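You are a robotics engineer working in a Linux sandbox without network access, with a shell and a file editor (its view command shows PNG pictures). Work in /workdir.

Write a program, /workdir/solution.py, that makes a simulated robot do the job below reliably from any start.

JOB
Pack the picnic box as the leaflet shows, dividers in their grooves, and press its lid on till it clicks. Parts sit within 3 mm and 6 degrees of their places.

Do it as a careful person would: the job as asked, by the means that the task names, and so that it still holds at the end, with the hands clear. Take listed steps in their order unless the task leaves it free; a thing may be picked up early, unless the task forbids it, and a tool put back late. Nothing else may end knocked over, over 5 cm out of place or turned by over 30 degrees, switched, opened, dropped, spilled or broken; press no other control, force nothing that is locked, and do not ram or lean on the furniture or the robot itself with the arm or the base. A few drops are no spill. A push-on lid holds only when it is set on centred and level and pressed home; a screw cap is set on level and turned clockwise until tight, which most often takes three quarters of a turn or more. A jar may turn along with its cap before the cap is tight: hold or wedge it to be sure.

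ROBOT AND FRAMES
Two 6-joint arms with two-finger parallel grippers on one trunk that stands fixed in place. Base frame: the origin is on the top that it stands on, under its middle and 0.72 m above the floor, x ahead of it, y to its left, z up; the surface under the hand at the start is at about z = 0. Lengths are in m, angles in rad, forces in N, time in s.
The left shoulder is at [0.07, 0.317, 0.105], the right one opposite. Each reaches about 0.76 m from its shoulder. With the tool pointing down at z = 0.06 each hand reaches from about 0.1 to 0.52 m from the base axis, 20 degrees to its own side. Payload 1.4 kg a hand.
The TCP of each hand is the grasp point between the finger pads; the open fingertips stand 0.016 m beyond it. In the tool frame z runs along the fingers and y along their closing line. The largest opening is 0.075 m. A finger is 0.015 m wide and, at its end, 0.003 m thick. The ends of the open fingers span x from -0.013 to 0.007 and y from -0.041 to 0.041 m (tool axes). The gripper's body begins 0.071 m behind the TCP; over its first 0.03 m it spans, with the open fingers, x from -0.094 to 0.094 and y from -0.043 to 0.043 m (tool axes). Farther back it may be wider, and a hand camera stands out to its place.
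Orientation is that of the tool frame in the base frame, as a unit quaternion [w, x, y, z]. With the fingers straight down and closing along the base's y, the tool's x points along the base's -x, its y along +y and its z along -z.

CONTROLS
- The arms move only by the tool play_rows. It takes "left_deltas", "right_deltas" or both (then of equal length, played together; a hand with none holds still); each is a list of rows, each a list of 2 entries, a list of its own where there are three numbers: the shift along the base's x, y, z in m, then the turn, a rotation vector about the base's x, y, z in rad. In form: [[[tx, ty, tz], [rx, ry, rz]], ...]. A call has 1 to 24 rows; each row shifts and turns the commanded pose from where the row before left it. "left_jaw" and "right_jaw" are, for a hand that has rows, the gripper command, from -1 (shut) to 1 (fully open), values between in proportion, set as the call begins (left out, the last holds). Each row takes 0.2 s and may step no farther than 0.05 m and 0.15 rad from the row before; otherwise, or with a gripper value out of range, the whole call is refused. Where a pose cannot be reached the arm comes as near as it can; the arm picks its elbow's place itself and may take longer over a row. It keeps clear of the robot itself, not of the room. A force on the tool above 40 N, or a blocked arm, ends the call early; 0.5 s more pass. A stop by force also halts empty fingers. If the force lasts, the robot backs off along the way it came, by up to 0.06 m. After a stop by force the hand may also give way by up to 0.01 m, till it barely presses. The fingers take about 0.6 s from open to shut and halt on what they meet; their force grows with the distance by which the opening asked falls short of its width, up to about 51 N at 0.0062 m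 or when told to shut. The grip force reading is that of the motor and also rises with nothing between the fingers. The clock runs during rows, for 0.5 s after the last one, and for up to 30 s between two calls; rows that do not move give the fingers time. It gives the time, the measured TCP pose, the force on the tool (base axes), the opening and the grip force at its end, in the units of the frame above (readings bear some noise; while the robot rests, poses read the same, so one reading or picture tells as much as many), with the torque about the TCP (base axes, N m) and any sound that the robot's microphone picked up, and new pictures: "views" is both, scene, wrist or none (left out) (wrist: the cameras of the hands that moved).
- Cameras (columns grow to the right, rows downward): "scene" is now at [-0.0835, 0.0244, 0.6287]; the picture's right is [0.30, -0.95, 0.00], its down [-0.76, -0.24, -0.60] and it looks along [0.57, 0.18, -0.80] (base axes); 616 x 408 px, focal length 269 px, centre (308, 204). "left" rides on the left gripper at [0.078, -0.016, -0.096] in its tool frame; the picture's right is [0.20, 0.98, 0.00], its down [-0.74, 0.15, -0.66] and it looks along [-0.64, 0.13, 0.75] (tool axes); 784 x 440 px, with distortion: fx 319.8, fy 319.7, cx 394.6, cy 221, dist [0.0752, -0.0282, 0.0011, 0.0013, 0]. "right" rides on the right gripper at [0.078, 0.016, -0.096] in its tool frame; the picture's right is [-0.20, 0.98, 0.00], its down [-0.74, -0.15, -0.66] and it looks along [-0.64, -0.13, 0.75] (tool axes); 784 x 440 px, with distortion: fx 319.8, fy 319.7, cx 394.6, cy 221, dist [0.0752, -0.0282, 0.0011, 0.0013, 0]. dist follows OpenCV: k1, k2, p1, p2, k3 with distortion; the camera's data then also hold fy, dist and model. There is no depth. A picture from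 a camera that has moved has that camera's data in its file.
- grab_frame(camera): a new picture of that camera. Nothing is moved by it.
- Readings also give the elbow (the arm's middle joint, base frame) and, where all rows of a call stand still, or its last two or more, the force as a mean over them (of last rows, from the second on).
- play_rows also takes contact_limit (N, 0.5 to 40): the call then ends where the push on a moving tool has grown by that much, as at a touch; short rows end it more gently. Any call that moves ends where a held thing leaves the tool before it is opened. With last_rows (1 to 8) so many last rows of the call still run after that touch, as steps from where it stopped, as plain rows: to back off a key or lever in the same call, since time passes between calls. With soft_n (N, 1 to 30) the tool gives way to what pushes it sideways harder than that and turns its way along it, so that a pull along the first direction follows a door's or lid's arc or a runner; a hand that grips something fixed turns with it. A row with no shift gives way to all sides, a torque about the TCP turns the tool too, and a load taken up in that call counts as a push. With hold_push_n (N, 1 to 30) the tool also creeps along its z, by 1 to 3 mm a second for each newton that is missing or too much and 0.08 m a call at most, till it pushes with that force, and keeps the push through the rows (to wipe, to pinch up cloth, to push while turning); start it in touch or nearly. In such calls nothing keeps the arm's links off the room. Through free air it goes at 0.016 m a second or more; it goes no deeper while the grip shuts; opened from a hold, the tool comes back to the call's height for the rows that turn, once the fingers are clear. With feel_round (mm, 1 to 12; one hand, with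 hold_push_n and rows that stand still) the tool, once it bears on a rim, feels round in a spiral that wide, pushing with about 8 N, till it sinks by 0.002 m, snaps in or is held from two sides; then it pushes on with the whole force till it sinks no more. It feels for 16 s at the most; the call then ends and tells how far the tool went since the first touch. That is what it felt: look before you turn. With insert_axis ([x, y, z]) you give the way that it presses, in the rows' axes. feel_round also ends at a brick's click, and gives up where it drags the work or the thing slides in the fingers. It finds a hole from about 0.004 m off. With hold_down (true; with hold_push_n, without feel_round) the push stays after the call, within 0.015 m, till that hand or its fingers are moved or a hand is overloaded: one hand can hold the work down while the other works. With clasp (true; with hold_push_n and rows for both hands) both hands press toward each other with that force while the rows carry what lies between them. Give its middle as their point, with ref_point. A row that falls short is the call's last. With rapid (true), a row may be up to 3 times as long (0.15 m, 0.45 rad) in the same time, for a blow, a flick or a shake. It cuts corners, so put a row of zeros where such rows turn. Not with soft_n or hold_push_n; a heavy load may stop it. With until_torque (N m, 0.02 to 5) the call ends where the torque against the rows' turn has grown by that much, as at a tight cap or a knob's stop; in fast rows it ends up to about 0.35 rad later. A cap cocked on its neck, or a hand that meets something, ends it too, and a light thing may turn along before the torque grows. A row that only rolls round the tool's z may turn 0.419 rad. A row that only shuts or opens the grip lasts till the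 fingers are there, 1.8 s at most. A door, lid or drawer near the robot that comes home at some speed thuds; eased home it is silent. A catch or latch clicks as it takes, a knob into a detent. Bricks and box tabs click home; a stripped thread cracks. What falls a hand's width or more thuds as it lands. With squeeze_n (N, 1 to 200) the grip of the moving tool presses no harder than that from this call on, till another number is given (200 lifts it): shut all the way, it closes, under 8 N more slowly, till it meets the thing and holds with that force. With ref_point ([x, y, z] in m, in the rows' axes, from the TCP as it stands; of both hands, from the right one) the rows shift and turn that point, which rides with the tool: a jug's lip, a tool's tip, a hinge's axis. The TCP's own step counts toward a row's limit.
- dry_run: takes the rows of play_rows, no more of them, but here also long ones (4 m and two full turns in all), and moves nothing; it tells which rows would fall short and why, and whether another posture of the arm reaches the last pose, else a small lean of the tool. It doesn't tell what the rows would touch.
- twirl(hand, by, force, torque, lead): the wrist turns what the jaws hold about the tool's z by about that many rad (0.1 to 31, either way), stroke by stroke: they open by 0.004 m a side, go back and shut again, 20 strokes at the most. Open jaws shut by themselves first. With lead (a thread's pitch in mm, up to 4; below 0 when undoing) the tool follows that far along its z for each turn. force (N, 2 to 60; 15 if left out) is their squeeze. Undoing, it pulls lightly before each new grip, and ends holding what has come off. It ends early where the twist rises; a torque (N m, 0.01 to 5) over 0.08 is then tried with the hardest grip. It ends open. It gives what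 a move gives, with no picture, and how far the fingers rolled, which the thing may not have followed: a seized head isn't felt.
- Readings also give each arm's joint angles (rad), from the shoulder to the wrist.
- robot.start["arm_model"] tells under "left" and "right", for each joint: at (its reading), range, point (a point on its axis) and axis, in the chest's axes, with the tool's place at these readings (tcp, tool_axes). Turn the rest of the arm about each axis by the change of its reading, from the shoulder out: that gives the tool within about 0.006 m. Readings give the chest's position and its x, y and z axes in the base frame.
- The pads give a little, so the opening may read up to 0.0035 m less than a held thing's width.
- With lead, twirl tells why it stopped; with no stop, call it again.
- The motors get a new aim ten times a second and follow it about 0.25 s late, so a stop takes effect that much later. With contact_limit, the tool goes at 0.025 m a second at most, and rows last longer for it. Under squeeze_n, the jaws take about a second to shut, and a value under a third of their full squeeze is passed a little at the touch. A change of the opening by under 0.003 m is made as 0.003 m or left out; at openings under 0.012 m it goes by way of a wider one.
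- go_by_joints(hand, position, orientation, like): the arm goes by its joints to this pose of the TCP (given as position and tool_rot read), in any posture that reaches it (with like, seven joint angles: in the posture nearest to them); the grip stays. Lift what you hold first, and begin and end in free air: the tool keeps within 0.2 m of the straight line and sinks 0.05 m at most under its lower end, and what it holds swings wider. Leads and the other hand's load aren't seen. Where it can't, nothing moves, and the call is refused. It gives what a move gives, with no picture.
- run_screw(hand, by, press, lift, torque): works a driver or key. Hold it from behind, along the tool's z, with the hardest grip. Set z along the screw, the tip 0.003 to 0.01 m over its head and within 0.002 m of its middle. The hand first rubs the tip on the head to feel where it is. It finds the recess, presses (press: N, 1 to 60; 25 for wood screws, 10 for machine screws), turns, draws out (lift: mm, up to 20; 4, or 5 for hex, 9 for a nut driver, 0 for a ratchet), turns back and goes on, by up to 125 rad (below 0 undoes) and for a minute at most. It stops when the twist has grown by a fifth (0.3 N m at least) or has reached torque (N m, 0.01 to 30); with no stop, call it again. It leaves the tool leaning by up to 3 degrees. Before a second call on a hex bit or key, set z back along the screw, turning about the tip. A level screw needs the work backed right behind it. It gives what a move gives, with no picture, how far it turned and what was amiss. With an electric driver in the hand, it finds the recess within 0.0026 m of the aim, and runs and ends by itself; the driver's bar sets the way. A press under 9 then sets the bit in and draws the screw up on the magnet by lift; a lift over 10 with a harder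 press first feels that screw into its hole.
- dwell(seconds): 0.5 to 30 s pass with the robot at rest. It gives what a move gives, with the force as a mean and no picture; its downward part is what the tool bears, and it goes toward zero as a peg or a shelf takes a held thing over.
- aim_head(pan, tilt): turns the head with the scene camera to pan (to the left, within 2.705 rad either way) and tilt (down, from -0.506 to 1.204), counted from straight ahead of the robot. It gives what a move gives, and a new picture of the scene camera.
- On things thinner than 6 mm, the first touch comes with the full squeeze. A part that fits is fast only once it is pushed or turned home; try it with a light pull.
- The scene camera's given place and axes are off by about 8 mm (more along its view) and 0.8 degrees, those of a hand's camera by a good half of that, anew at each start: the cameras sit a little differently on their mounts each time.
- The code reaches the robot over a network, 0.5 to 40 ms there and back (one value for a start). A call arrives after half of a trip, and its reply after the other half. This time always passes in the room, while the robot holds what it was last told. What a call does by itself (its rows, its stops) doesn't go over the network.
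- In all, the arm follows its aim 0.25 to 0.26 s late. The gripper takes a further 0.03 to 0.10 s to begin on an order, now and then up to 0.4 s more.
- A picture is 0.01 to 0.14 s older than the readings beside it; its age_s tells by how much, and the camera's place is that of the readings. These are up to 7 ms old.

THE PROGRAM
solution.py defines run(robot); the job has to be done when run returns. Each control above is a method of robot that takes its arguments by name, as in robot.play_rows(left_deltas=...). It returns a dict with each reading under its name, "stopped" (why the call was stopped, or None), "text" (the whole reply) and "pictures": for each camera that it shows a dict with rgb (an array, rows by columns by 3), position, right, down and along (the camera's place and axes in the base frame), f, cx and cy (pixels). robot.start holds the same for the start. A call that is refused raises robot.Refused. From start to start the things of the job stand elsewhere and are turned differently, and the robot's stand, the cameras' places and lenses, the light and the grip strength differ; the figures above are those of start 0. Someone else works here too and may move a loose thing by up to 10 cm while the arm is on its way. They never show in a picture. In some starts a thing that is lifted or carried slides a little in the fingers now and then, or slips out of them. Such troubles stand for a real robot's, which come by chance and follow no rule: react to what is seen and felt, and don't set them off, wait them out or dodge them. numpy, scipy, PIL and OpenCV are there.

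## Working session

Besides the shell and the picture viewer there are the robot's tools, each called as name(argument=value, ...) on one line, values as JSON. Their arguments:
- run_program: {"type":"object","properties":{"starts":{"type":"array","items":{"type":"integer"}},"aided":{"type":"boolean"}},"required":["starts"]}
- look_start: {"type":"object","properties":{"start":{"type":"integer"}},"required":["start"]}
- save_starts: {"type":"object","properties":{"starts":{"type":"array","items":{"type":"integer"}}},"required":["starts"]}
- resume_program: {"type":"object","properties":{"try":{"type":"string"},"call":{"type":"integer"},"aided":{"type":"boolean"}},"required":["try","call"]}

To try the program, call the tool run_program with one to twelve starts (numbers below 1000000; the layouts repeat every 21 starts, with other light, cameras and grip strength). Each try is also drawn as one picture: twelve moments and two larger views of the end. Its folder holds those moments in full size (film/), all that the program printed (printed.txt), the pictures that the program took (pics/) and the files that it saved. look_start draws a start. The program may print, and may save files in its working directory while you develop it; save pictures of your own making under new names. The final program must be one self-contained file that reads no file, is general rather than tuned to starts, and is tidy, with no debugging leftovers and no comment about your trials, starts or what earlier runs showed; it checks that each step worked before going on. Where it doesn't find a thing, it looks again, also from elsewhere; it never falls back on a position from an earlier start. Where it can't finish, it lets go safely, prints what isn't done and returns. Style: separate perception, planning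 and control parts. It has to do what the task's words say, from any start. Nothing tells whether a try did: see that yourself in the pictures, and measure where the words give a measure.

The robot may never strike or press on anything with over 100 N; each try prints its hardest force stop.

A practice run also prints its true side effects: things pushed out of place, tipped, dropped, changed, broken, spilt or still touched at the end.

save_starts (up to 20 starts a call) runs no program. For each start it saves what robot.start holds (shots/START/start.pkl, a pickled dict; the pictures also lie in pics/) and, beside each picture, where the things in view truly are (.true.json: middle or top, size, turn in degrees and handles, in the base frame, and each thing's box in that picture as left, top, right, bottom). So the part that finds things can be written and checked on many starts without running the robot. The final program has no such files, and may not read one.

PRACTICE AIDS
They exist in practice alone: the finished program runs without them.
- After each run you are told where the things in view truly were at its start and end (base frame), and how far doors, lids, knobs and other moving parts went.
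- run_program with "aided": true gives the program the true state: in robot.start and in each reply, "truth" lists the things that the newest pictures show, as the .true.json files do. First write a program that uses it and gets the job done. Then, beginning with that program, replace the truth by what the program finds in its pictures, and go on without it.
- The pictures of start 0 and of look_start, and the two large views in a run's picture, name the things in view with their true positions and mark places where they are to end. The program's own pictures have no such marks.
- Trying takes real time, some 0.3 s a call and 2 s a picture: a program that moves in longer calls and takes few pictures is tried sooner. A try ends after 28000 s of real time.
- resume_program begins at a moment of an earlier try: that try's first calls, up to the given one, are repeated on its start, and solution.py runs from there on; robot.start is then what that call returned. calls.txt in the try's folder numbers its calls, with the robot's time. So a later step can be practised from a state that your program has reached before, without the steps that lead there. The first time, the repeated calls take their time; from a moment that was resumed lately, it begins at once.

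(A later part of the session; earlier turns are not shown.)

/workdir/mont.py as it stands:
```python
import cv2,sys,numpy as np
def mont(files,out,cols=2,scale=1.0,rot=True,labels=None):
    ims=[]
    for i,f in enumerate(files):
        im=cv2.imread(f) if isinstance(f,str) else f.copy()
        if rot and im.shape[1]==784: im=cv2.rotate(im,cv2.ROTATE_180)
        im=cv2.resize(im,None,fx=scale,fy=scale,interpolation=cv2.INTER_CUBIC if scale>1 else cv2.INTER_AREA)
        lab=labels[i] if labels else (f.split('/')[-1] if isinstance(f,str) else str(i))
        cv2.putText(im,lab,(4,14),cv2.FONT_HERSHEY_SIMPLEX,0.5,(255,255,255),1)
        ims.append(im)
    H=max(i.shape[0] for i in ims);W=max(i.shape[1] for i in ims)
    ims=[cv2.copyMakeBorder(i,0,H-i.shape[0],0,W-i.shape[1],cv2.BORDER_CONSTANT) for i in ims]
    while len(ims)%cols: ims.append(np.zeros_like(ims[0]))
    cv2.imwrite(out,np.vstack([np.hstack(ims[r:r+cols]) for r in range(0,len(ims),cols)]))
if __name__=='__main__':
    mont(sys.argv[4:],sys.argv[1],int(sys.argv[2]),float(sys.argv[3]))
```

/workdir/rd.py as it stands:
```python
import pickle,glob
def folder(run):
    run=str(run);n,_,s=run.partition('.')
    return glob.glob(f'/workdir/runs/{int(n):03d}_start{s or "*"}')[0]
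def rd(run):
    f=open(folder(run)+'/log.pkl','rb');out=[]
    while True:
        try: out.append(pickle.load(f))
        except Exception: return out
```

```bash
cd /workdir && python3 lg.py 35; sed -n 1,400p runs/035_start87/dev.txt | cut -c1-220 | tail -n +20 | head -90
```

```text
## 84 | 0 box  | 6 LD l0° h1.3 =0.20 | 52 SD l0° h-1.2 =0.11 | 106 roll l10° =0.12 | 130 roll l30° =0.24+ | 185 roll l40°> =aside | 209 roll l0° =0.27 | 230 BC l9° =0.43 | 250 RC l1° =0.26 | 272 PC l1° =0.70[-2. 0.6 0. -0.6 0.3 -0.] | 293 PC l0° =0.34 | 320 GC l0° =0.54 | 341 OM l2°> =aside | 362 OM l37°> =aside | 382 OM l14° =0.20 | 411 OM l24° =0.41 | 440 BO l10° =0.29 | 464 box .15 .10 .34 .27 .39 .39 .55 .20 .58 .64 .17 .34 .28 | 470 lid l63°> =aside | 494 lid l20° =0.36
## 85 | 0 box  | 6 LD l10° h2. =0.53 | 54 SD l10° h-1.3 =0.11 | 102 roll l10° =0.29 | 125 roll l2° =0.26 | 150 roll l48°> =aside | 172 roll l0° =0.28 | 196 roll l48°> =aside | 219 roll l0° =0.60 | 244 roll ok0.6 | 244 BC l9° =0.52 | 266 RC l10° =0.65[-1.9 -0.3 0. -1.3 0.4 -0.] | 293 RC ok0.65 | 293 PC l14° b l15° =0.33 | 315 GC l1° =0.82[-0.5 2.4 -0. -0.6 -0.1 -0.] | 338 GC l0° =0.81[-1.8 -1.7 0.1 -0.9 -0. -0.] | 371 GC ok0.81 | 371 OM l19° =0.19 | 398 OM l11° =0.26 | 421 BO l10° =0.20 | 445 box .20 .15 .30 .29 .33 .58 .59 .54 .46 .71 .26 .38 .23 | 451 lid l47°> =aside | 471 lid l20° =0.84[0.3 1.3 1.1 -1.2 0.2 0.1]
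## 86 | 0 box  | 6 LD l0° h1.7 =0.24 | 54 SD l0° h-0.8 =0.11 | 109 roll l10° =0.49 | 133 roll l15° =0.37 | 160 roll l16° =0.31 | 185 roll l40°> =aside | 210 roll l0° =0.06 | 231 BC l3° =0.30 | 251 RC l3° =0.58 | 271 PC l35°> =aside | 290 PC l0° =0.54 | 313 GC l9° b l15° b l14° b l27° b l13° b l19°> =aside | 341 GC l0° =0.15 | 363 OM l15° !stopped in row 4 (left hand):  | 376 OM =0.16 | 393 OM l24° !the arm does not reach there | 402 OM r45°> =aside | 442 OM l10° =0.12 | 473 BO l10° !stopped in row 14 (left hand): | 485 BO l10° =0.31 | 520 box .17 .10 .45 .34 .33 .10 .31 .59 .77 .25 .22 .59 .36 | 526 lid l47°> =aside | 546 lid l20° =0.58
## 87 | 0 box  | 6 LD l10° !the box is not where it was | 33 LD !the box is not where it was+++++++ | 108 LD
## 88 | 0 box  | 6 LD l0° h1.1 =0.28 | 56 SD l0° h-0.9 =0.16 | 105 roll l9° =0.12 | 130 roll l15° =0.09 | 155 roll l16° =0.39 | 184 roll l54°> =aside | 210 roll l0° =0.34 | 231 BC l1° =0.25 | 253 RC l3° =0.25 | 275 PC l14° !the PC is not where it was | 278 PC l0° =0.14 | 306 GC l2° =0.12 | 331 OM l15° =0.27 | 356 OM r17°> =aside | 382 OM l14° !the hand does not get where it | 402 OM =0.26 | 420 BO l4°> =aside | 439 BO l37°> b =aside | 459 BO l10° =0.15 | 481 box .21 .12 .15 .13 .35 .39 .27 .36 .23 .15 .14 .36 .20 | 487 lid l63°> =aside | 509 lid l20° =0.41
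## 89 | 0 box  | 6 LD r10° h2.2 h2.1 =0.51 | 55 SD r10° h-1.7 =0.09 | 102 roll l17° =0.34 | 131 roll l0°> =aside | 150 roll l10°> =aside | 169 roll r0° =0.45 | 197 roll r2° =0.37 | 222 roll r1° =0.08 | 247 BC r11° =0.35 | 273 RC r2° =0.18 | 293 PC r1° =0.25 | 318 GC r2° =0.20 | 341 OM r15° =0.18 | 364 OM r11° =0.48 | 393 BO r10° =0.29 | 419 box .18 .10 .51 .47 .37 .13 .46 .27 .48 .39 .07 .47 .30 | 425 lid l1°> =aside | 444 lid r20° =0.68[0.6 0.4 1.4 -0.1 0.5 0.1]
## 90 | 0 box  | 6 LD l0° h-0.5 =0.13 | 50 SD l0° h-0.8 =0.13 | 93 roll l20° =0.56 | 119 roll l32° =0.52 | 146 roll l53°> =aside | 167 roll l0° =0.09 | 192 roll
## 91 | 0 box  | 6 LD l0° h1.4 =0.17 | 56 SD l0° h-1.5 =0.09 | 109 roll l10° l10° =0.39 | 140 roll l16° =0.29 | 165 roll l31° =0.36 | 194 roll l48°> =aside | 215 roll l0° =0.41 | 242 BC l1° =0.17 | 264 RC l2° =0.21 | 286 PC l1° =0.30 | 315 GC l40°> l16° =0.27 | 341 OM l14° !stopped in row 2 (left hand):  | 354 OM =0.56 | 367 OM l10° =0.55 | 395 BO l10° =0.32 | 419 box .20 .09 .42 .34 .37 .42 .25 .15 .43 .38 .54 .19 .39 | 425 lid l59°> !the hand does not get where it | 435 lid l63°> !stopped in row 6 (left hand):  | 454 lid l47°> =aside | 483 lid l20° =0.33
## 92 | 0 box  | 6 LD l0° h-0.4 =0.22 | 54 SD l0° h-0.4 =0.41 | 101 roll l10° l10° =0.08 | 131 roll l15° =0.22 | 154 roll l53°> =aside | 181 roll l0° =0.29 | 204 roll l51°> =aside | 225 roll l0° =0.60 | 248 roll ok0.6 | 248 BC l1° =0.82[-2.4 -0.5 0.1 -0.5 -0.3 -0.] | 274 BC l10° =0.20 | 306 RC l1° =0.32 | 332 PC l15° =0.18 | 410 GC l3° =0.31 | 434 OM l15° =0.36 | 465 OM l10° =0.52 | 494 BO l10° =0.54 | 516 box .14 .04 .09 .16 .37 .60 .14 .41 .10 .51 .53 .49 .58 | 522 lid l59°> =aside | 544 lid l20° =0.19
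## 93 | 0 box  | 6 LD l0° h0.5 =0.11 | 52 SD l0° h-1.1 =0.09 | 99 roll l10° !the roll is not where it was | 102 roll l20° =0.35 | 130 roll l31° =0.86[0.4 -2.5 -0. -0.3 0.1 -0.] | 153 roll l0° =0.22 | 182 roll l48°> =aside | 207 roll l1° =0.41 | 232 roll l63°> | 260 lid =aside | 269 roll l1° =0.22 | 318 BC l1° =0.17 | 341 RC l2° =0.54 | 363 PC r24°> !no grip reaches it | 371 PC r25°> !no grip reaches it | 379 PC !no grip reaches it+ | 386 PC r25°> !no grip reaches it | 393 PC !no grip reaches it++ | 403 PC
## 94 | 0 box  | 6 LD r0° h0.8 =0.22 | 55 SD r0° h-0.3 =0.21 | 106 roll l20° =0.43 | 135 roll r30° =0.41 | 163 roll r15° =0.12 | 186 roll l3°> =aside | 206 roll r0° =0.12 | 234 BC r1° =0.22 | 254 RC r1° =0.43 | 278 PC r1° =0.20 | 301 GC r4° =0.44 | 329 OM r15° =0.19 | 353 OM r0° =0.12 | 376 BO r10° !stopped in row 12 (right hand) | 388 BO r10° =0.08 | 417 box .15 .09 .53 .61 .17 .15 .41 .43 .48 .55 .26 .17 .08 | 423 lid l20° =0.62[-1.1 0.4 1.4 -0.3 0.1 0.2]
## 95 | 0 box  | 6 LD l0° h-1.6 =0.67[-0.4 2. 0. 0.1 0.1 -0.2] | 52 LD ok0.67 | 52 SD l0° h-1.1 =0.06 | 97 roll l10° =0.30 | 124 roll l15° =0.18 | 155 roll l40°> l48°> =aside | 182 roll l0° =0.45 | 205 roll l54°> =aside | 225 roll l0° =0.37 | 248 BC l2° =0.60 | 273 BC ok0.6 | 273 RC l6° =0.41 | 295 PC l35°> =aside | 314 PC l0° =0.33 | 337 GC l2° =0.07 | 363 OM l15° =0.39 | 386 OM l11° =0.27 | 409 BO l10° =0.25 | 431 box .12 .11 .32 .27 .47 .39 .75 .22 .43 .29 .49 .54 .23 | 437 lid l54°> =aside | 461 lid l20° =0.35
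  20   32.1    67    miss [-3.2  1.9 -3.5  7.1  6.3 -3.5]
  21   34.4    70    slide [-0.4 -0.1 -0.1 -0.5  2.8 -1.9] [-0.7  0.4 -0.1]
  22   34.4    72   look left 0.5s mat 0.98/126 | WIDE | long divider 0.96/135 | omelette 0.80/35 | bottle 0.91/76
  22   34.4    72    miss [ 3.1 -1.6 -0.4 -1.  -1.1  0.3]
  23   36.5    74    slide [0.  0.5 0.  1.3 0.9 4.2] [-1.   0.9 -0.4]
  24   36.5    76   look left 0.4s mat 0.98/125 | long divider 0.98/130 | omelette 0.78/32 | bottle 0.92/75
  24   36.5    76    miss [-0.2 -0.4 -0.5 -0.3 -1.3 -3.8]
  25   38.9    79    slide [-0.6  0.2 -0.3  0.7 -1.2 -0.6] [ 1.  0. -1.]
  26   38.9    81   look left 0.3s mat 0.99/128 | long divider 0.97/156 | omelette 0.84/25 | bottle 0.89/80
  26   38.9    81    miss [-0.6 -2.7 -1.  -2.4  1.7 -1.6]
  27   40.9    83    slide [-0.1  0.1 -0.2 -1.4  1.4 -0.2] [ 1.  -1.1 -0.7]
  28   40.9    86   look left 0.3s mat 0.99/127 | long divider 0.99/156 | omelette 0.92/26 | bottle 0.96/81
  28   40.9    86    miss [-0.2 -0.6 -0.1 -0.  -1.  -0.2]
  29   42.3    88  holds 1.9 2.8 [51.8]
  30   44.3    92    slide [ 1.1 -0.3 -0.1 -1.5 -6.7 -4.2] [-2.2  2.3 -0.5]
  31   44.3    94 bring room 10.0
  32   49.4   104    travel [ -0.   -1.5   2.9   2.7 -15.6  -2.7]
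  33   49.4   109   look left 0.9s mat 0.62/178 | box 0.32/144 | long divider 0.98/100 | blue cup 0.27/33 | roll found 1.55 0.81/86
  33   49.4   109 SETBACK the box is not where it was
  33   49.4   109 ===  long divider
  34   51.5   113  holds 1.9 2.8 [51.4]
  35   52.6   117   look scene 0.3s short divider 0.50/22 | roll 0.00/22 | roll 0.09/23 | roll 0.24/42 | red cup 0.45/40 | pink cake 0.95/40 | green cake 1.00/40 | omelette 0.00/23 | lid 0.65/133 | box found 2.00 0.98/42
  37   55.9   125    travel [-0.2 -0.8  0.4 -2.6 -2.5 -6.3]
  38   55.9   129   look left 1.6s REGAIN 0.75 0.15/136 | mat 0.30/135 | box 0.39/240 | long divider 0.95/100 | blue cup found 1 0.65/63
  40   61.5   141    travel [-1.4 -0.1  0.9 -3.1 -0.   3.9]
  41   61.5   145   look left 1.5s mat 0.58/137 | box 0.48/140 | long divider 0.97/100 | roll 1.00/73 | box found 1.15 0.56/138 | red cup found 1. 0.74/101
  42   61.5   148 bring room 10.0
  43   65.0   153    travel [-1.3  1.8  0.5  9.3  1.2 -1.9]
  44   65.0   156   look left 0.8s mat 0.71/168 | box 0.43/141 | long divider 0.95/100 | roll 0.78/90 | red cup found 1. 0.82/44
  44   65.0   156 SETBACK the box is not where it was
  44   65.0   156 ===  long divider
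  45   67.0   160  holds 1.9 2.8 [51.8]
  46   68.0   163   look scene 0.4s short divider 0.45/22 | roll 0.05/22 | roll 0.00/23 | blue cup 0.23/40 | pink cake 1.00/40 | green cake 1.00/40 | omelette 0.00/23 | lid 0.44/147 | box found 1.98 0.95/38 | roll found 
  48   71.5   171    travel [ 0.7 -0.5  1.   1.1 -5.1 -3. ]
  49   71.5   175   look left 1.0s REGAIN 0.75 0.20/136 | mat 0.92/158 | box 0.88/182 | long divider 0.96/100 | short divider fo 1.00/22 | roll found 1.10 0.71/21
  50   71.5   177 bring room 10.0
  51   75.6   182    travel [  2.    2.9  11.7  -3.5 -32.5  16.5]
  52   75.6   187   look left 1.3s mat 0.97/174 | box 0.24/149 | long divider 0.97/100 | roll 0.94/106
  52   75.6   187 SETBACK the box is not where it was
  52   75.6   187 ===  long divider
  53   78.2   191  holds 1.9 2.8 [51.9]
  54   79.1   193    slide [ 0.7 -0.4 -1.5  4.5 -0.9 -5.7] [ 0.4  0.2 -1.4]
  55   80.2   197   look scene 0.5s short divider 0.55/22 | roll 0.00/22 | roll 0.09/23 | roll 0.59/22 | pink cake 0.93/40 | green cake 1.00/40 | omelette 0.00/39 | lid 0.61/133 | box found 2.03 1.00/42 | blue cup found 
  57   83.8   206    travel [ -0.3  -2.1   5.1  -6.3 -15.  -13.3]
  58   83.8   209   look left 1.4s REGAIN 0.81 0.13/135 | mat 0.88/160 | box 0.86/207 | long divider 0.95/100 | short divider fo 0.91/22 | blue cup found 1 0.77/53
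  59   83.8   212 bring room 10.0
  60   88.3   219    travel [  1.    2.8  12.2  -4.4 -34.7  14.5]
  61   88.3   224   look left 1.0s mat 0.64/172 | box 0.31/150 | long divider 0.95/100 | roll 0.96/109 | blue cup 0.26/34 | blue cup found 1 0.91/33
  61   88.3   224 SETBACK the box is not where it was
  61   88.3   224 ===  long divider
  62   90.5   228  holds 1.9 2.8 [52.4]
  63   91.7   231    slide [ 1.1  0.  -1.8  2.7 -3.5 -0. ] [-0.2  0.6 -0.8]
  64   92.7   236   look scene 0.3s short divider 0.82/22 | roll 0.09/22 | roll 0.09/23 | pink cake 0.93/40 | green cake 1.00/40 | omelette 0.90/40 | lid 0.63/133 | box found 2.02 1.00/42
  66   96.1   243    travel [  0.9  -1.1   3.4  -0.1 -13.9 -13.3]
  67   96.1   246   look left 0.9s REGAIN 0.79 0.18/135 | mat 0.90/162 | box 0.89/195 | long divider 0.95/100 | blue cup 0.07/72 | short divider fo 1.00/23
  68   96.1   247 bring room 10.0
  69  100.1   254    travel [  1.7   1.7  14.   -0.8 -43.   14.9]
  70  100.1   257   look left 0.8s mat 0.66/171 | box 0.34/151 | long divider 0.95/100 | roll 0.97/108 | blue cup 0.94/33
  70  100.1   257 SETBACK the box is not where it was
  70  100.1   257 ===  long divider
  71  102.1   260  holds 1.9 2.8 [51.8]
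  72  103.3   262    slide [ 0.5  0.3 -1.8  5.9  1.3 -1.7] [ 0.2 -0.8 -1.5]
  73  104.3   266   look scene 0.3s short divider 0.77/22 | roll 0.05/22 | roll 0.09/23 | pink cake 0.93/40 | green cake 1.00/40 | omelette 0.85/40 | lid 0.62/133 | box found 2.02 1.00/42
  75  107.7   273    travel [  0.2  -1.6   3.5  -4.4 -13.5 -10.4]
  76  107.7   276   look left 1.2s REGAIN 0.81 0.20/136 | mat 0.91/154 | box 0.86/195 | long divider 0.94/100 | blue cup 0.03/71 | short divider fo 1.00/23
  77  107.7   279 bring room 10.0
  78  112.1   283    travel [  1.8   2.3  15.3  -3.5 -46.7  18.6]
  79  112.1   289   look left 1.3s mat 0.65/173 | box 0.26/150 | long divider 0.96/100 | roll 0.97/108 | blue cup 0.94/33
  79  112.1   289 SETBACK the box is not where it was
  79  112.1   289 ===  long divider
  80  114.6   293  holds 1.9 2.8 [52.2]
  81  115.8   296    slide [ 0.3 -0.2 -1.8  5.6  3.5 -5.9] [-1.2  0.9 -1.3]
  82  116.8   299   look scene 0.3s short divider 0.55/22 | roll 0.09/22 | roll 0.09/23 | pink cake 0.93/40 | green cake 1.00/40 | omelette 0.90/40 | lid 0.61/133 | box found 2.02 1.00/42
  84  120.2   306    travel [  1.4  -0.8   3.7  -2.4 -11.5 -12.3]
  85  120.2   311   look left 0.9s REGAIN 0.82 0.19/135 | mat 0.92/155 | box 0.91/194 | long divider 0.96/100 | blue cup 0.06/66 | short divider fo 0.96/23
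  86  120.2   313 bring room 10.0
  87  124.3   319    travel [  2.6   2.   14.2  -3.6 -41.7   5.8]
  88  124.3   322   look left 0.7s mat 0.66/174 | box 0.35/150 | long divider 0.98/100 | roll 0.94/108 | blue cup 0.91/33
  88  124.3   322 SETBACK the box is not where it was
  88  124.3   322 ===  long divider
  89  126.2   326  holds 1.9 2.8 [52.2]
  90  127.4   329    slide [ 1.1 -0.2 -2.4  4.2 -1.1  0.1] [-0.2 -0.1 -0.6]
  91  128.4   332   look scene 0.3s short divider 0.64/22 | roll 0.18/22 | roll 0.04/23 | pink cake 0.93/40 | green cake 1.00/40 | omelette 0.95/40 | lid 0.65/133 | box found 2.02 1.00/42
  93  131.8   340    travel [  0.9  -0.8   3.7  -2.  -13.6  -9.6]
  94  131.8   344   look left 1.7s REGAIN 0.75 0.16/136 | mat 0.28/135 | box 0.32/244 | long divider 0.94/100 | WIDE | blue cup 0.66/76 | box found 1.25 0.64/158 | short divider fo 0.75/24
  96  137.4   354    travel [ 0.3 -1.3  2.5 -7.5 -9.7 -1. ]
  97  137.4   359   look left 1.3s mat 0.64/160 | box 0.38/136 | long divider 0.96/100 | roll 0.83/81 | red cup 0.70/60
  98  137.4   362 bring room 10.0
  99  140.2   365    travel [ 0.3  1.   1.3  4.  -5.1 -4.3]
 100  140.2   368   look left 1.1s mat 0.62/166 | box 0.44/140 | long divider 0.99/100 | roll 0.79/98 | blue cup 0.72/25
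```

View /workdir/runs/035_start87/film.png

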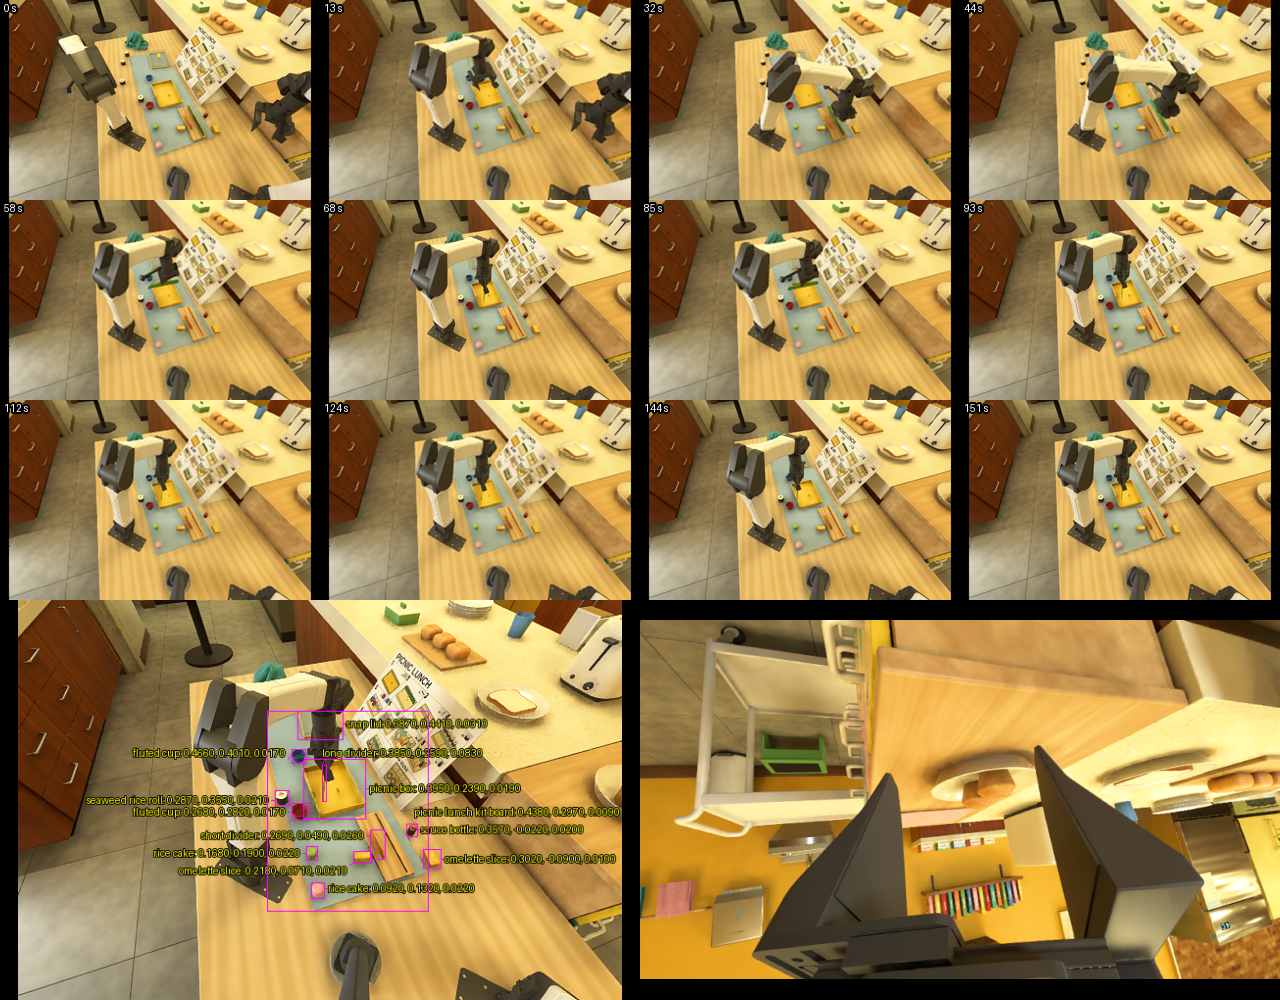

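```bash
cd /workdir && head -22 runs/035_start87/dev.txt | cut -c1-330; python3 replay.py 35.87 0 60 2>&1 | cut -c1-250 | head -50; cat rv.py | head -40
```

```text
   0    0.0     9   look scene 4.5s mat 0.89/153 | leaflet 0.84/109 | box found 2.03 1.00/49 | lid found 1.37 0.93/179 | long divider fou 0.80/40 | short divider fo 0.78/40 | roll found 1.66 1.00/22 | roll found 1.63 1.00/23 | roll found 1.54 0.96/57 | roll found 1.54 0.95/55 | blue cup found 2 1.00/40 | red cup found 1. 1.00/40
   0    0.0     9 ===  box
   2    8.1    17    travel [ 1.5  0.  -0.4  4.5  0.1  6.4]
   3    8.1    21   look left 1.1s fingers 0.96/162 | REGAIN 0.90 0.25/67 | mat 0.89/140 | box 0.85/213 | long divider fou 0.98/44 | short divider fo 0.97/32 | blue cup found 1 0.91/64
   5   13.2    27    travel [ 10.1  -0.9  11.9  -9.  -69.7   1.2]
   6   13.2    30   look left 1.2s fingers 0.98/162 | mat 0.63/134 | box 0.39/180 | roll found 1.05 0.66/35 | red cup found 1. 0.75/92
   6   13.2    30 REVIEW 
   6   13.2    30 ===  long divider
   7   16.8    33    travel [ 0.8 -1.2  0.6 -4.3 -5.5  6. ]
   9   20.7    38    travel [ 1.2 -0.5  0.7 -4.1 -6.3 -1.9]
  10   20.7    42   look left 1.2s fingers 0.97/162 | REGAIN 0.75 0.17/145 | mat 0.27/162 | box 0.38/152 | long divider fou 0.75/101 | short divider fo 0.69/65
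  12   25.8    48    travel [ 0.7 -0.5  0.9 -6.2 -6.1 -9.6]
  13   25.8    52   look left 0.9s fingers 0.97/162 | REGAIN 1.00 0.07/167 | mat 1.00/107 | long divider fou 1.00/117 | omelette found 1 0.90/40 | bottle found 1.6 0.92/73
  13   25.8    52 pick long divider left [0.5 6.6] [303.2  21.7  26. ] tilt 10 True
  15   28.5    55    travel [  3.7 -10.9  18.7 -56.5 -32.5 -20.8]
  16   28.5    58   look left 0.5s mat 0.55/114 | long divider 0.94/115 | WIDE | omelette 0.77/39 | WIDE | bottle 0.91/75
  17   30.1    61    slide [ 0.6 -0.  -1.4 -1.   1.8 -2.6] [-1.6  0.4 -0.7]
  19   32.1    64    slide [ 0.4 -0.2  0.3  0.2  1.2  0.8] [-0.1  1.2 -0.6]
  20   32.1    67   look left 0.7s mat 1.00/122 | long divider 0.95/99 | WIDE | omelette 0.81/32 | WIDE | bottle 0.93/75
  20   32.1    67    miss [-3.2  1.9 -3.5  7.1  6.3 -3.5]
  21   34.4    70    slide [-0.4 -0.1 -0.1 -0.5  2.8 -1.9] [-0.7  0.4 -0.1]
  22   34.4    72   look left 0.5s mat 0.98/126 | WIDE | long divider 0.96/135 | omelette 0.80/35 | bottle 0.91/76
0 s lea84 box*100 lid*93 LD*80 SD*78 rol*100 rol*100 rol*96 rol*95 BC*100 RC*100 PC*98 GC*100 ome*100 ome*96 bot*96
3 l fin96 R025 box86 LD*98 SD*97 BC*91
6 l fin98 box38 rol*53 RC*72
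10 l T err(3.3 -28.8 0.7) true(223.4 84.9 20.0) t0/0 fin96 R08 box40 LD*75 SD*69
13 l T err(-1.9 -2.3 0.9) true(223.4 84.9 20.0) t0/0 fin98 R16 LD*100 ome*90 bot*96
16 l T err(-1.8 -2.3 0.8) true(223.4 84.9 20.0) t0/0 R151 LD96 ome82 bot99
20 l T err(-2.0 -1.9 0.6) true(223.4 84.9 20.0) t0/0 LD93 ome85 bot100
22 l T err(-2.0 -1.7 0.6) true(223.4 84.9 20.0) t0/0 LD95 ome86 bot100
24 l T err(-2.1 -1.5 0.6) true(223.4 84.9 20.0) t0/0 LD96 ome75 bot99
26 l T err(-1.9 -1.4 0.5) true(223.4 84.9 20.0) t0/0 LD96 ome92 bot97
28 l T err(-1.9 -1.4 0.5) true(223.4 84.9 20.0) t0/0 LD94 ome88 bot100
33 l H err(4.4 -2.5 -19.6) true(-16.3 -20.5 92.0) t2/3 box31 LD100 BC26 rol*91
35 s SD50 rol0 rol9 rol22 RC65 PC92 GC100 ome0 lid65 box*100 BC*100
38 l R013 box35 LD97 BC*63
41 l R056 box94 LD99 WIDE rol99 RC*83
44 l H err(-0.3 0.6 2.0) true(19.8 -18.4 94.0) t4/5 box98 LD100 rol97 WIDE RC98
46 s SD64 rol5 rol0 BC20 PC100 GC100 ome0 lid39 box*98 BC*100
49 l box92 LD97 SD*95 BC*93
52 l H err(0.7 -3.8 -17.7) true(-8.5 -21.2 76.0) t3/2 box35 LD100 WIDE rol97 BC17
55 s SD50 rol0 rol17 PC92 GC100 ome0 lid60 box*100 rol*78
58 l R014 box87 LD99 BC76
Traceback (most recent call last):
  File "/workdir/replay.py", line 50, in <module>
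    for n,nm,sc,truth in replay(sys.argv[1],a[1],a[0]):
                         ~~~~~~^^^^^^^^^^^^^^^^^^^^^^^
  File "/workdir/replay.py", line 18, in replay
    getattr(sc,kw)(*[sc.things[v] if k=='T' else sc.hands[v] if k=='H' else v for k,v in r]);continue
    ~~~~~~~~~~~~~~^^^^^^^^^^^^^^^^^^^^^^^^^^^^^^^^^^^^^^^^^^^^^^^^^^^^^^^^^^^^^^^^^^^^^^^^^^
  File "/workdir/main.py", line 914, in refute
    self.phantoms.append((thing.kind, thing.middle))
                                      ^^^^^^^^^^^^
  File "/workdir/main.py", line 706, in middle
    return (self.pose @ shift(*self.kind.middle))[:3, 3]
            ^^^^^^^^^
  File "/workdir/main.py", line 673, in pose
    return self.parent.pose @ self.local if self.parent else self.local
                                                             ^^^^^^^^^^
  File "/workdir/main.py", line 669, in local
    return self.base @ twisted(self.belief.mean[self.slot])
           ~~~~~~~~~~^~~~~~~~~~~~~~~~~~~~~~~~~~~~~~~~~~~~~~
ValueError: matmul: Input operand 0 does not have enough dimensions (has 0, gufunc core with signature (n?,k),(k,m?)->(n?,m?) requires 1)
"""rv.py run scale w h idx[:x:y].. : replay with current code and draw overlays to v/a.png"""
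import sys
from replay import *
from mont import mont
s=float(sys.argv[2]);w,h=int(sys.argv[3]),int(sys.argv[4]);ids={int(a.split(':')[0]):[int(v) for v in a.split(':')[1:]] or ([392,220] if w>700 else [385,290]) for a in sys.argv[5:]};ims=[];lab=[]
for n,nm,sc,truth in replay(sys.argv[1],max(ids),min(ids)):
    if n in ids:
        x,y=ids[n];im=cv2.cvtColor((255*(sc.picture.rgb.clip(0,255)/255)**.8).astype('u1'),cv2.COLOR_RGB2BGR)
        if sc.close: im=cv2.rotate(im,cv2.ROTATE_180)
        x0,y0=x-w//2,y-h//2
        im=cv2.resize(cv2.copyMakeBorder(im,200,200,200,200,0)[y0+200:y0+200+h,x0+200:x0+200+w],None,fx=s,fy=s,interpolation=cv2.INTER_CUBIC)
        for _,m in sc.fits:
            if m is None: continue
            o,e,st,miss,sw=m.dbg
            for u,k,dd in zip(o.pixels,st,miss):
                if sc.close: u=sc.picture.size-1-u
                cv2.circle(im,tuple(np.round((u-(x0,y0)+.5)*s-.5).astype(int)),1,(0,255,0) if k>.1 and abs(dd)<.5 else (255,255,0) if k>.1 and abs(dd)<1 else (255,0,255),-1)
        ims.append(im);lab.append(str(n))
mont(ims,'/workdir/v/a.png',max(1,int(1600/(w*s))) if len(ims)>1 else 1,1,labels=lab,rot=False)
```

```bash
cd /workdir && python3 rv.py 35.87 1 784 440 3 6 10 13
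```

```text
(no output)
```

View /workdir/v/a.png

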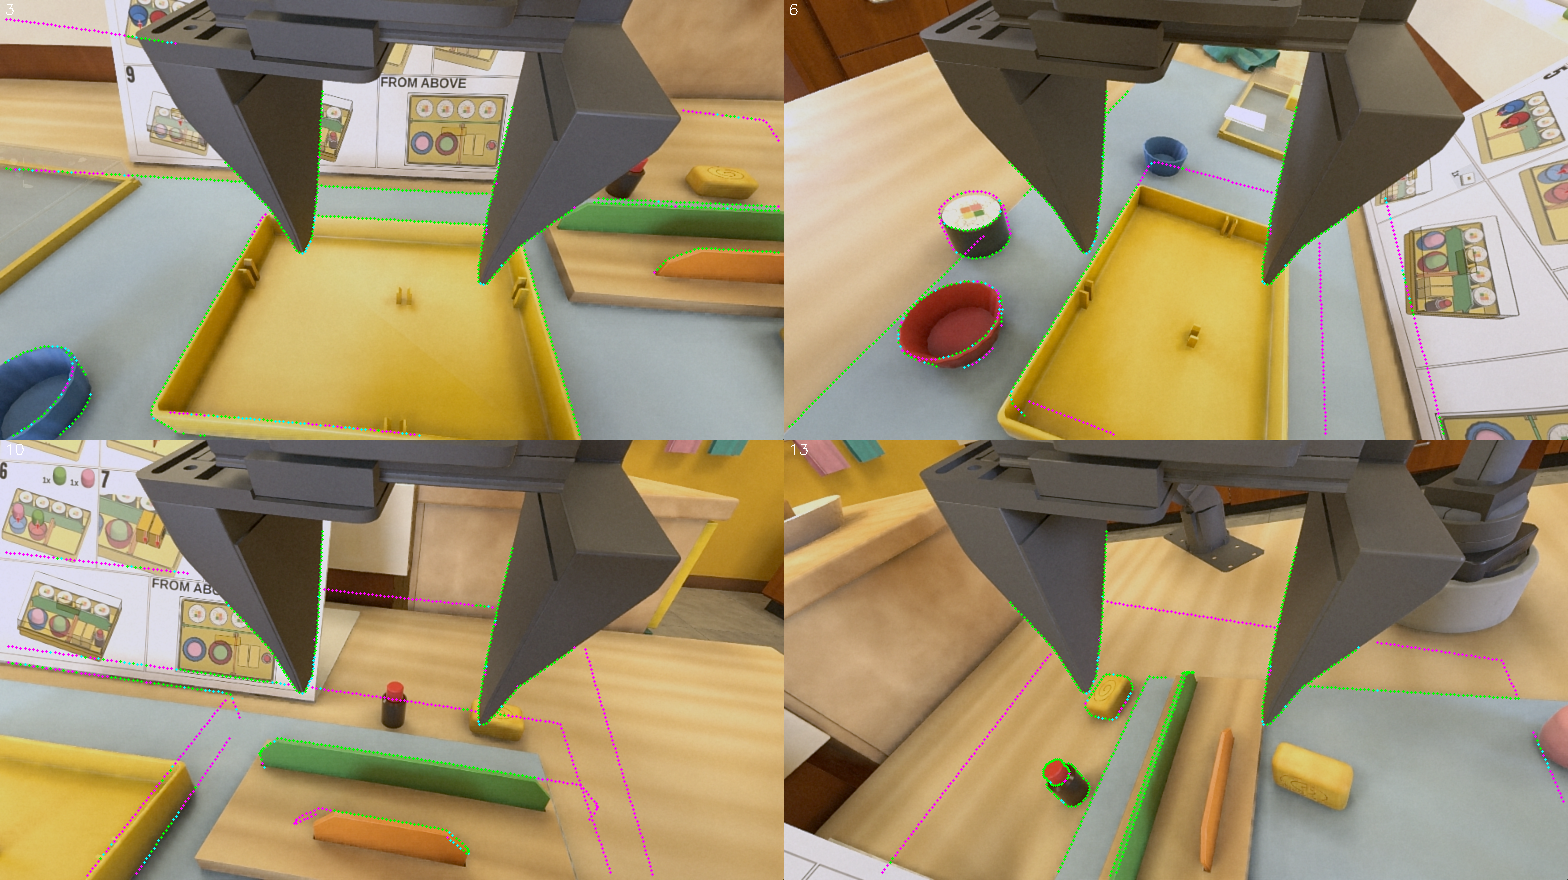

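```bash
cd /workdir && sed -n 95,270p src/c_image.py; cat replay.py
```

```text
        return -((out / norm(out)[:, None]) @ pose[:3, :2].T * points).sum(1) / norm(points), local[:, 2]

    points, normals = silhouette(picture, solid, pose, spacing)
    if not solid.wall or norm(pose[:3, 3]) > 0.35:
        return points, normals, np.full(len(points), SHADES.get(solid.paint, 0))
    sine, height = facing(points)
    keep = (height > 3 * MM) | (sine > 0.45)
    rim, inward = silhouette(picture, solid.mouth, pose, spacing)
    sharp = facing(rim)[0] > 0
    return (np.vstack([points[keep], rim[sharp]]), np.vstack([normals[keep], -inward[sharp]]),
            np.repeat([SHADES.get(solid.paint, 0), 1], [keep.sum(), sharp.sum()]))


def hidden(points, others, margin):
    """Which points (camera frame) lie behind one of the (solid, pose) pairs."""
    covered = np.zeros(len(points), bool)
    if not others or not len(points):
        return covered
    poses = np.array([pose for _, pose in others])
    centres = carry(poses, np.array([solid.centre for solid, _ in others])[:, None])
    share = ((centres * points).sum(-1) / (points * points).sum(1)).clip(0, 1)
    near = norm(points * share[..., None] - centres) < np.array([[solid.radius + margin] for solid, _ in others])
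    for i in np.flatnonzero(near.any(1)):
        back = inverse(poses[i])
        covered[near[i]] |= others[i][0].blocks(back[:3, 3], carry(back, points[near[i]]), margin)
    return covered


class Outline:
    """The visible outline of a thing in a picture, as points fixed to the thing."""

    def __init__(self, picture, solids, pose, others, spacing=4.0):
        self.picture, self.blends = picture, solids[0].blends
        found = []
        for solid in (s for s in solids if s.paint in PAINTS):
            points, normals, shades = contour(picture, solid, pose @ solid.offset, spacing)
            beside = points + np.c_[normals, np.zeros(len(points))] * points[:, 2:] * 2 / picture.focal[0]
            mates = [(s, pose @ s.offset) for s in solids if s is not solid and s.paint != "clear"]
            alike = [(s, p) for s, p in mates if s.paint in (solid.paint, "plain")]
            alike += [(s, p) for s, p in others if solid.paint == "dark" and s.paint in ("grey", "plain")]
            keep = ~hidden(points, mates, -0.3 * MM) & ~hidden(beside * 3, alike, 0.0)
            keep &= ~hidden(points * (1 - 4 * MM / norm(points))[:, None], others, 0.8 * MM)
            if solid.capped:
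                keep &= carry(inverse(pose), points)[:, 2] < solid.high[2] - 1.5 * MM
            paint = "shell" if solid.wall and solid.paint == "yellow" else solid.paint     # a rim's lit top is pale
            found.append((points[keep], normals[keep], shades[keep, None], np.full(keep.sum(), paint)))
        points, self.normals, self.shades, self.paints = (np.concatenate(c) for c in zip(*found))
        self.points = carry(inverse(pose), points)
        self.pixels = picture.pixels(points)

    def __len__(self):
        return len(self.points)

    def paint_at(self, pixels):
        """The match of each point's own paint at pixels shaped (points, any, 2)."""
        match = np.zeros(pixels.shape[:2], "f4")
        for name in set(self.paints):
            rows = self.paints == name
            match[rows] = probe(self.picture.paint(name), pixels[rows])
        return match

    def contrast(self, offsets, gap):
        """How well the outline parts its paint from the rest when moved by each offset."""
        pixels, across = self.pixels[:, None] + offsets, self.normals[:, None] * gap
        inside, outside = self.paint_at(pixels - across), self.paint_at(pixels + across)
        if self.blends:
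            step = probe(self.picture.rgb, pixels - across) - probe(self.picture.rgb, pixels + across)
            outside *= 1 - 0.6 * inside * (norm(step) / 20).clip(0, 1)
        return (inside - outside).mean(0)

    def slopes(self, pose):
        """How far each point moves outward, in pixels, per twist of the thing."""
        moves = np.concatenate([np.broadcast_to(np.eye(3)[:, None], (3, len(self), 3)),
                                np.cross(np.eye(3)[:, None], self.points)])
        moved = self.picture.pixels(carry(pose, self.points + 1e-5 * moves))
        return ((moved - self.picture.pixels(carry(pose, self.points))) * self.normals).sum(-1).T / 1e-5

    def edges(self, reach):
        """The likeliest edge within reach pixels of each point: its pixel and its strength."""
        limit = np.ceil(reach.max()) + 2
        steps = np.arange(-limit, limit + 0.1, 0.5)
        lines = self.pixels[:, None] + self.normals[:, None] * steps[:, None]
        sideways = self.normals[:, None, ::-1] * (1, -1)
        colour = sum(probe(self.picture.rgb, lines + sideways * k) for k in (-1, 0, 1)) / 3
        match = self.paint_at(lines)
        change = colour[:, 2:] - colour[:, :-2]
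        jump = norm(change)
        middle, steps = jump[:, 3:-3], steps[4:-4]
        peak = (middle >= jump[:, 2:-4]) & (middle > jump[:, 4:-2]) & self.picture.shows(lines[:, 4:-4], 2)
        light = np.log(colour.sum(-1) + 30)
        shade = (self.shades * (light[:, 2:-6] - light[:, 6:-2]) - 0.03).clip(0, 0.35)
        paint = np.maximum(match[:, :-8], match[:, 2:-6]) * (1 - np.where(self.shades, 1, 0.75) * match[:, 8:])
        unpainted = 0.18 * (reach[:, None] < 5)
        strength = peak * np.maximum(np.maximum(paint, shade), unpainted) * (middle / 14).clip(0, 1)
        best = (strength * (1 - 0.7 * (steps / reach[:, None]) ** 2).clip(0)).argmax(1)
        rows, window = np.arange(len(self)), np.arange(-3, 4)
        near = change[rows[:, None], best[:, None] + 3 + window]
        weight = (near * near[:, 3:4]).sum(-1)
        weight = (weight - 0.4 * weight[:, 3:4]).clip(0) + 1e-9
        offset = steps[best] + 0.5 * (weight * window).sum(1) / weight.sum(1)
        return self.pixels + self.normals * offset[:, None], strength[rows, best] * (abs(steps[best]) < reach)


@dataclass
class Match:
    """A thing's pose in the camera's frame, and what the edges alone say of its twist."""
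    pose: np.ndarray
    information: np.ndarray
    pull: np.ndarray
    support: float      # share of the outline that lies on an edge
    snugness: float     # the same, counting each point less the farther it is from the edge
    contrast: float     # share of it that parts the thing's paint from the rest
    count: int


def slide_onto(picture, solids, pose, others, reach):
    """Move a pose across the picture to where its outline fits best; gives (pose, contrast)."""
    outline = Outline(picture, solids, pose, others, spacing=8.0)
    if len(outline) < 8:
        return pose, 0.0
    offset = np.zeros(2)
    for pitch in (max(reach / 8, 1.0), max(reach / 24, 0.5)):
        span = np.arange(-reach, reach + 0.01, pitch)
        offsets = np.stack(np.meshgrid(span, span), -1).reshape(-1, 2)
        scores = outline.contrast(offset + offsets, max(1.2, 0.7 * pitch))
        best = np.argmax(scores * (1 - 0.1 * (norm(offsets) / reach) ** 2))
        offset, reach = offset + offsets[best], pitch
    middle = carry(pose, outline.points).mean(0)
    ray = picture.rays(picture.pixels(middle) + offset)[0]
    return shift(*(ray * norm(middle) / norm(ray) - middle)) @ pose, scores[best]


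def fit(picture, solids, expected, covariance, others, start=None, rounds=6, puff=0.25):
    """Fit an outline to the edges in a picture, given a Gaussian belief about its pose; it may swell by some pixels."""
    pose = expected if start is None else start
    prior = np.zeros((7, 7))
    prior[:6, :6], prior[6, 6] = np.linalg.inv(covariance + 1e-12 * np.eye(6)), 1 / puff ** 2
    widest, swell, match = 60.0 if start is None else 10.0, 0.0, None
    for _ in range(rounds):
        outline = Outline(picture, solids, pose, others)
        if len(outline) < 8:
            return None
        slopes = outline.slopes(pose)
        reach = (3 * np.sqrt(((slopes @ covariance) * slopes).sum(1)) + 1.5).clip(2.5, widest)
        edges, strength = outline.edges(reach)
        slopes = np.c_[slopes, np.ones(len(outline))]
        for scale in np.geomspace(reach.mean() / 2, max(reach.mean() / 8, 0.35), 5):
            miss = ((edges - picture.pixels(carry(pose, outline.points))) * outline.normals).sum(1) - swell
            weight = strength / (1 + (miss / scale) ** 2 / 2) ** 2 / (0.3 + scale) ** 2
            information, pull = slopes.T @ (slopes * weight[:, None]), slopes.T @ (weight * miss)
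            away = np.r_[twist_of(inverse(expected) @ pose), swell]
            step = np.linalg.solve(information + prior, pull - prior @ away)
            pose, swell = pose @ twisted(step[:6]), swell + step[6]
        pull += information @ away
        share = information[:6, 6] / (information[6, 6] + prior[6, 6])
        match = Match(pose, information[:6, :6] - np.outer(share, information[6, :6]), pull[:6] - share * pull[6],
                      np.mean((strength > 0.1) & (abs(miss) < 1.0)), np.mean((strength > 0.1) / (1 + (miss / 0.4) ** 2)),
                      outline.contrast(np.zeros((1, 2)), 1.5)[0], len(outline))
        match.dbg = outline, edges, strength, miss, swell  #DEV
        if reach.max() <= 2.5 and abs(slopes @ step).max() < 0.15:
            break
        widest = max(2.5, min(widest, reach.max()) / 2.2)
    return match


def swirl_score(picture, pose):
    """How well the line on an omelette's visible face follows a spiral that ends at the slice's top."""
    angle = np.linspace(0, 14, 240)
    radius, face = (2 + angle) * MM, -np.sign(pose[:3, 0] @ pose[:3, 3]) * OMELETTE.half[0]
    spirals = [np.stack([face + 0 * angle, hand * radius * np.cos(angle) + y, 0.665 * radius * np.sin(angle) + z], -1)
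               for hand in (-1, 1) for y in np.linspace(-1.5, 1.5, 7) * MM for z in np.linspace(-0.8, 0.8, 5) * MM]
    light = picture.rgb.sum(-1) + 30
    line = (1 - light / cv2.GaussianBlur(light, (0, 0), 2)).clip(-0.08, 0.08)
    return (probe(line, picture.pixels(carry(pose, np.array(spirals) + OMELETTE.middle))) @ radius).max() / radius.sum() / 0.08


"""replay.py run [first last] : rerun the perception over a run's log, from the checkpoint before first"""
import sys,glob,time,pickle,rec
import main as M
from main import *
from rd import rd,folder
NAME={'roll':'seaweed rice roll','blue cup':'fluted cup','red cup':'fluted cup','pink cake':'rice cake','green cake':'rice cake','omelette':'omelette slice','bottle':'sauce bottle','lid':'snap lid','box':'picnic box'}
def replay(run,last=9999,first=0):
    d=folder(run);L=rd(run);sc=None
    cp=max([int(f[-8:-4]) for f in glob.glob(d+'/snap/cp*.pkl') if int(f[-8:-4])<=first],default=0)
    def look(n):
        for f in glob.glob(f'{d}/snap/{n:04d}?.pkl'):
            yield rec.load(f)
    if cp: sc=rec.load(f'{d}/snap/cp{cp:04d}.pkl').scene
    for n,name,kw,r in L:
        if n>last: return
        if cp and n<=cp: continue
        if name=='event':
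            getattr(sc,kw)(*[sc.things[v] if k=='T' else sc.hands[v] if k=='H' else v for k,v in r]);continue
        if name=='start':
            s=int(d.split('start')[-1]);old,nm,data,tr=next(look(0));st=dict(r);st['pictures']={}
            for h in HANDS:
                P=old.hands[h].reading@old.hands[h].camera.base;st['pictures'][h]=dict(right=P[:3,0],down=P[:3,1],along=P[:3,2],position=P[:3,3])
            sc=Scene(st)
        elif name not in('grab_frame','dry_run'): sc.read(r)
        for old,nm,data,truth in look(n):
            for kd in(ROLL,OMELETTE):
                I=[i for i,t in enumerate(sc.things) if t.kind is kd];A=[sc.things[i] for i in I];B=[old.things[i] for i in I]
                def dist(a,b): return (norm(a.middle-b.middle).clip(max=.1) if a.known and b.known else .05*(a.known!=b.known))+(isinstance(a.parent,Hand)!=isinstance(b.parent,Hand))
                for i,a in zip(I,min(itertools.permutations(A),key=lambda p:sum(dist(a,b) for a,b in zip(p,B)))): sc.things[i]=a
            for a,b in zip(sc.things,old.things):
                if b.known and b.sure and not b.parent and a.kind.small and not a.parent and not(a.known and norm(a.middle-b.middle)<.02): a.put(b.pose,spread(3,4));a.sure=True;a.seen,a.missed=sc.count,-1
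            sc.focus=None if old.focus is None else sc.things[old.things.index(old.focus)]
            sc.parts[:]=[sc.things[old.things.index(t)] for t in old.parts]
            for a,b in zip(sc.things,old.things):
                if b.packed and not a.packed and a.kind in DIVIDERS: sc.settle(a,Planner(sc).place(a))
                a.packed=b.packed
            t=time.time();sc.observe(nm,data);sc.dt=time.time()-t;yield n,nm,sc,truth
def short(k): return k if k=='WIDE' else ''.join(w[0] for w in k.split()[:2]).upper()+'*'*('found' in k) if ' ' in k.split(' found')[0] else k.split()[0][:3]+'*'*('found' in k)
def inbox(sc,t,truth):
    """estimated and true middle in the box frame, mm"""
    b=[x for x in truth or [] if x['name']=='picnic box']
    if not b or not t.known: return None
    B=shift(*b[0]['centre'][:2],.006)@turn(2,b[0]['yaw']*DEG);e=carry(inverse(sc.box.pose),t.middle[None])[0]
    c=[(carry(inverse(B),np.array([x['centre']]))[0],x) for x in truth if x['name']==NAME.get(t.kind.name,t.kind.name)]
    if not c: return None
    p,x=min(c,key=lambda q:norm(q[0]-e));return e*1e3,p*1e3,x
def fmt(v): return '('+' '.join('%.1f'%x for x in v)+')'
if __name__=='__main__':
    a=[int(x) for x in sys.argv[2:]]+[0,9999][len(sys.argv)-2:]
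    for n,nm,sc,truth in replay(sys.argv[1],a[1],a[0]):
        if n>=a[0]:
            t=sc.focus;q=t and t is not sc.box and inbox(sc,t,truth)
            ex=f" {'H' if isinstance(t.parent,Hand) else 'B' if t.parent else 'T'} err{fmt(q[0]-q[1])} true{fmt(q[1])} t{np.arccos(min(1,abs(t.pose[2,2])))/DEG:.0f}/{q[2]['tilt']}" if q else ''
            print(n,nm[0]+ex,' '.join(f'{short(k)}{m.support*100:.0f}' if m else k for k,m in sc.fits if (m or k=='WIDE') and k!='mat'),flush=True)
```

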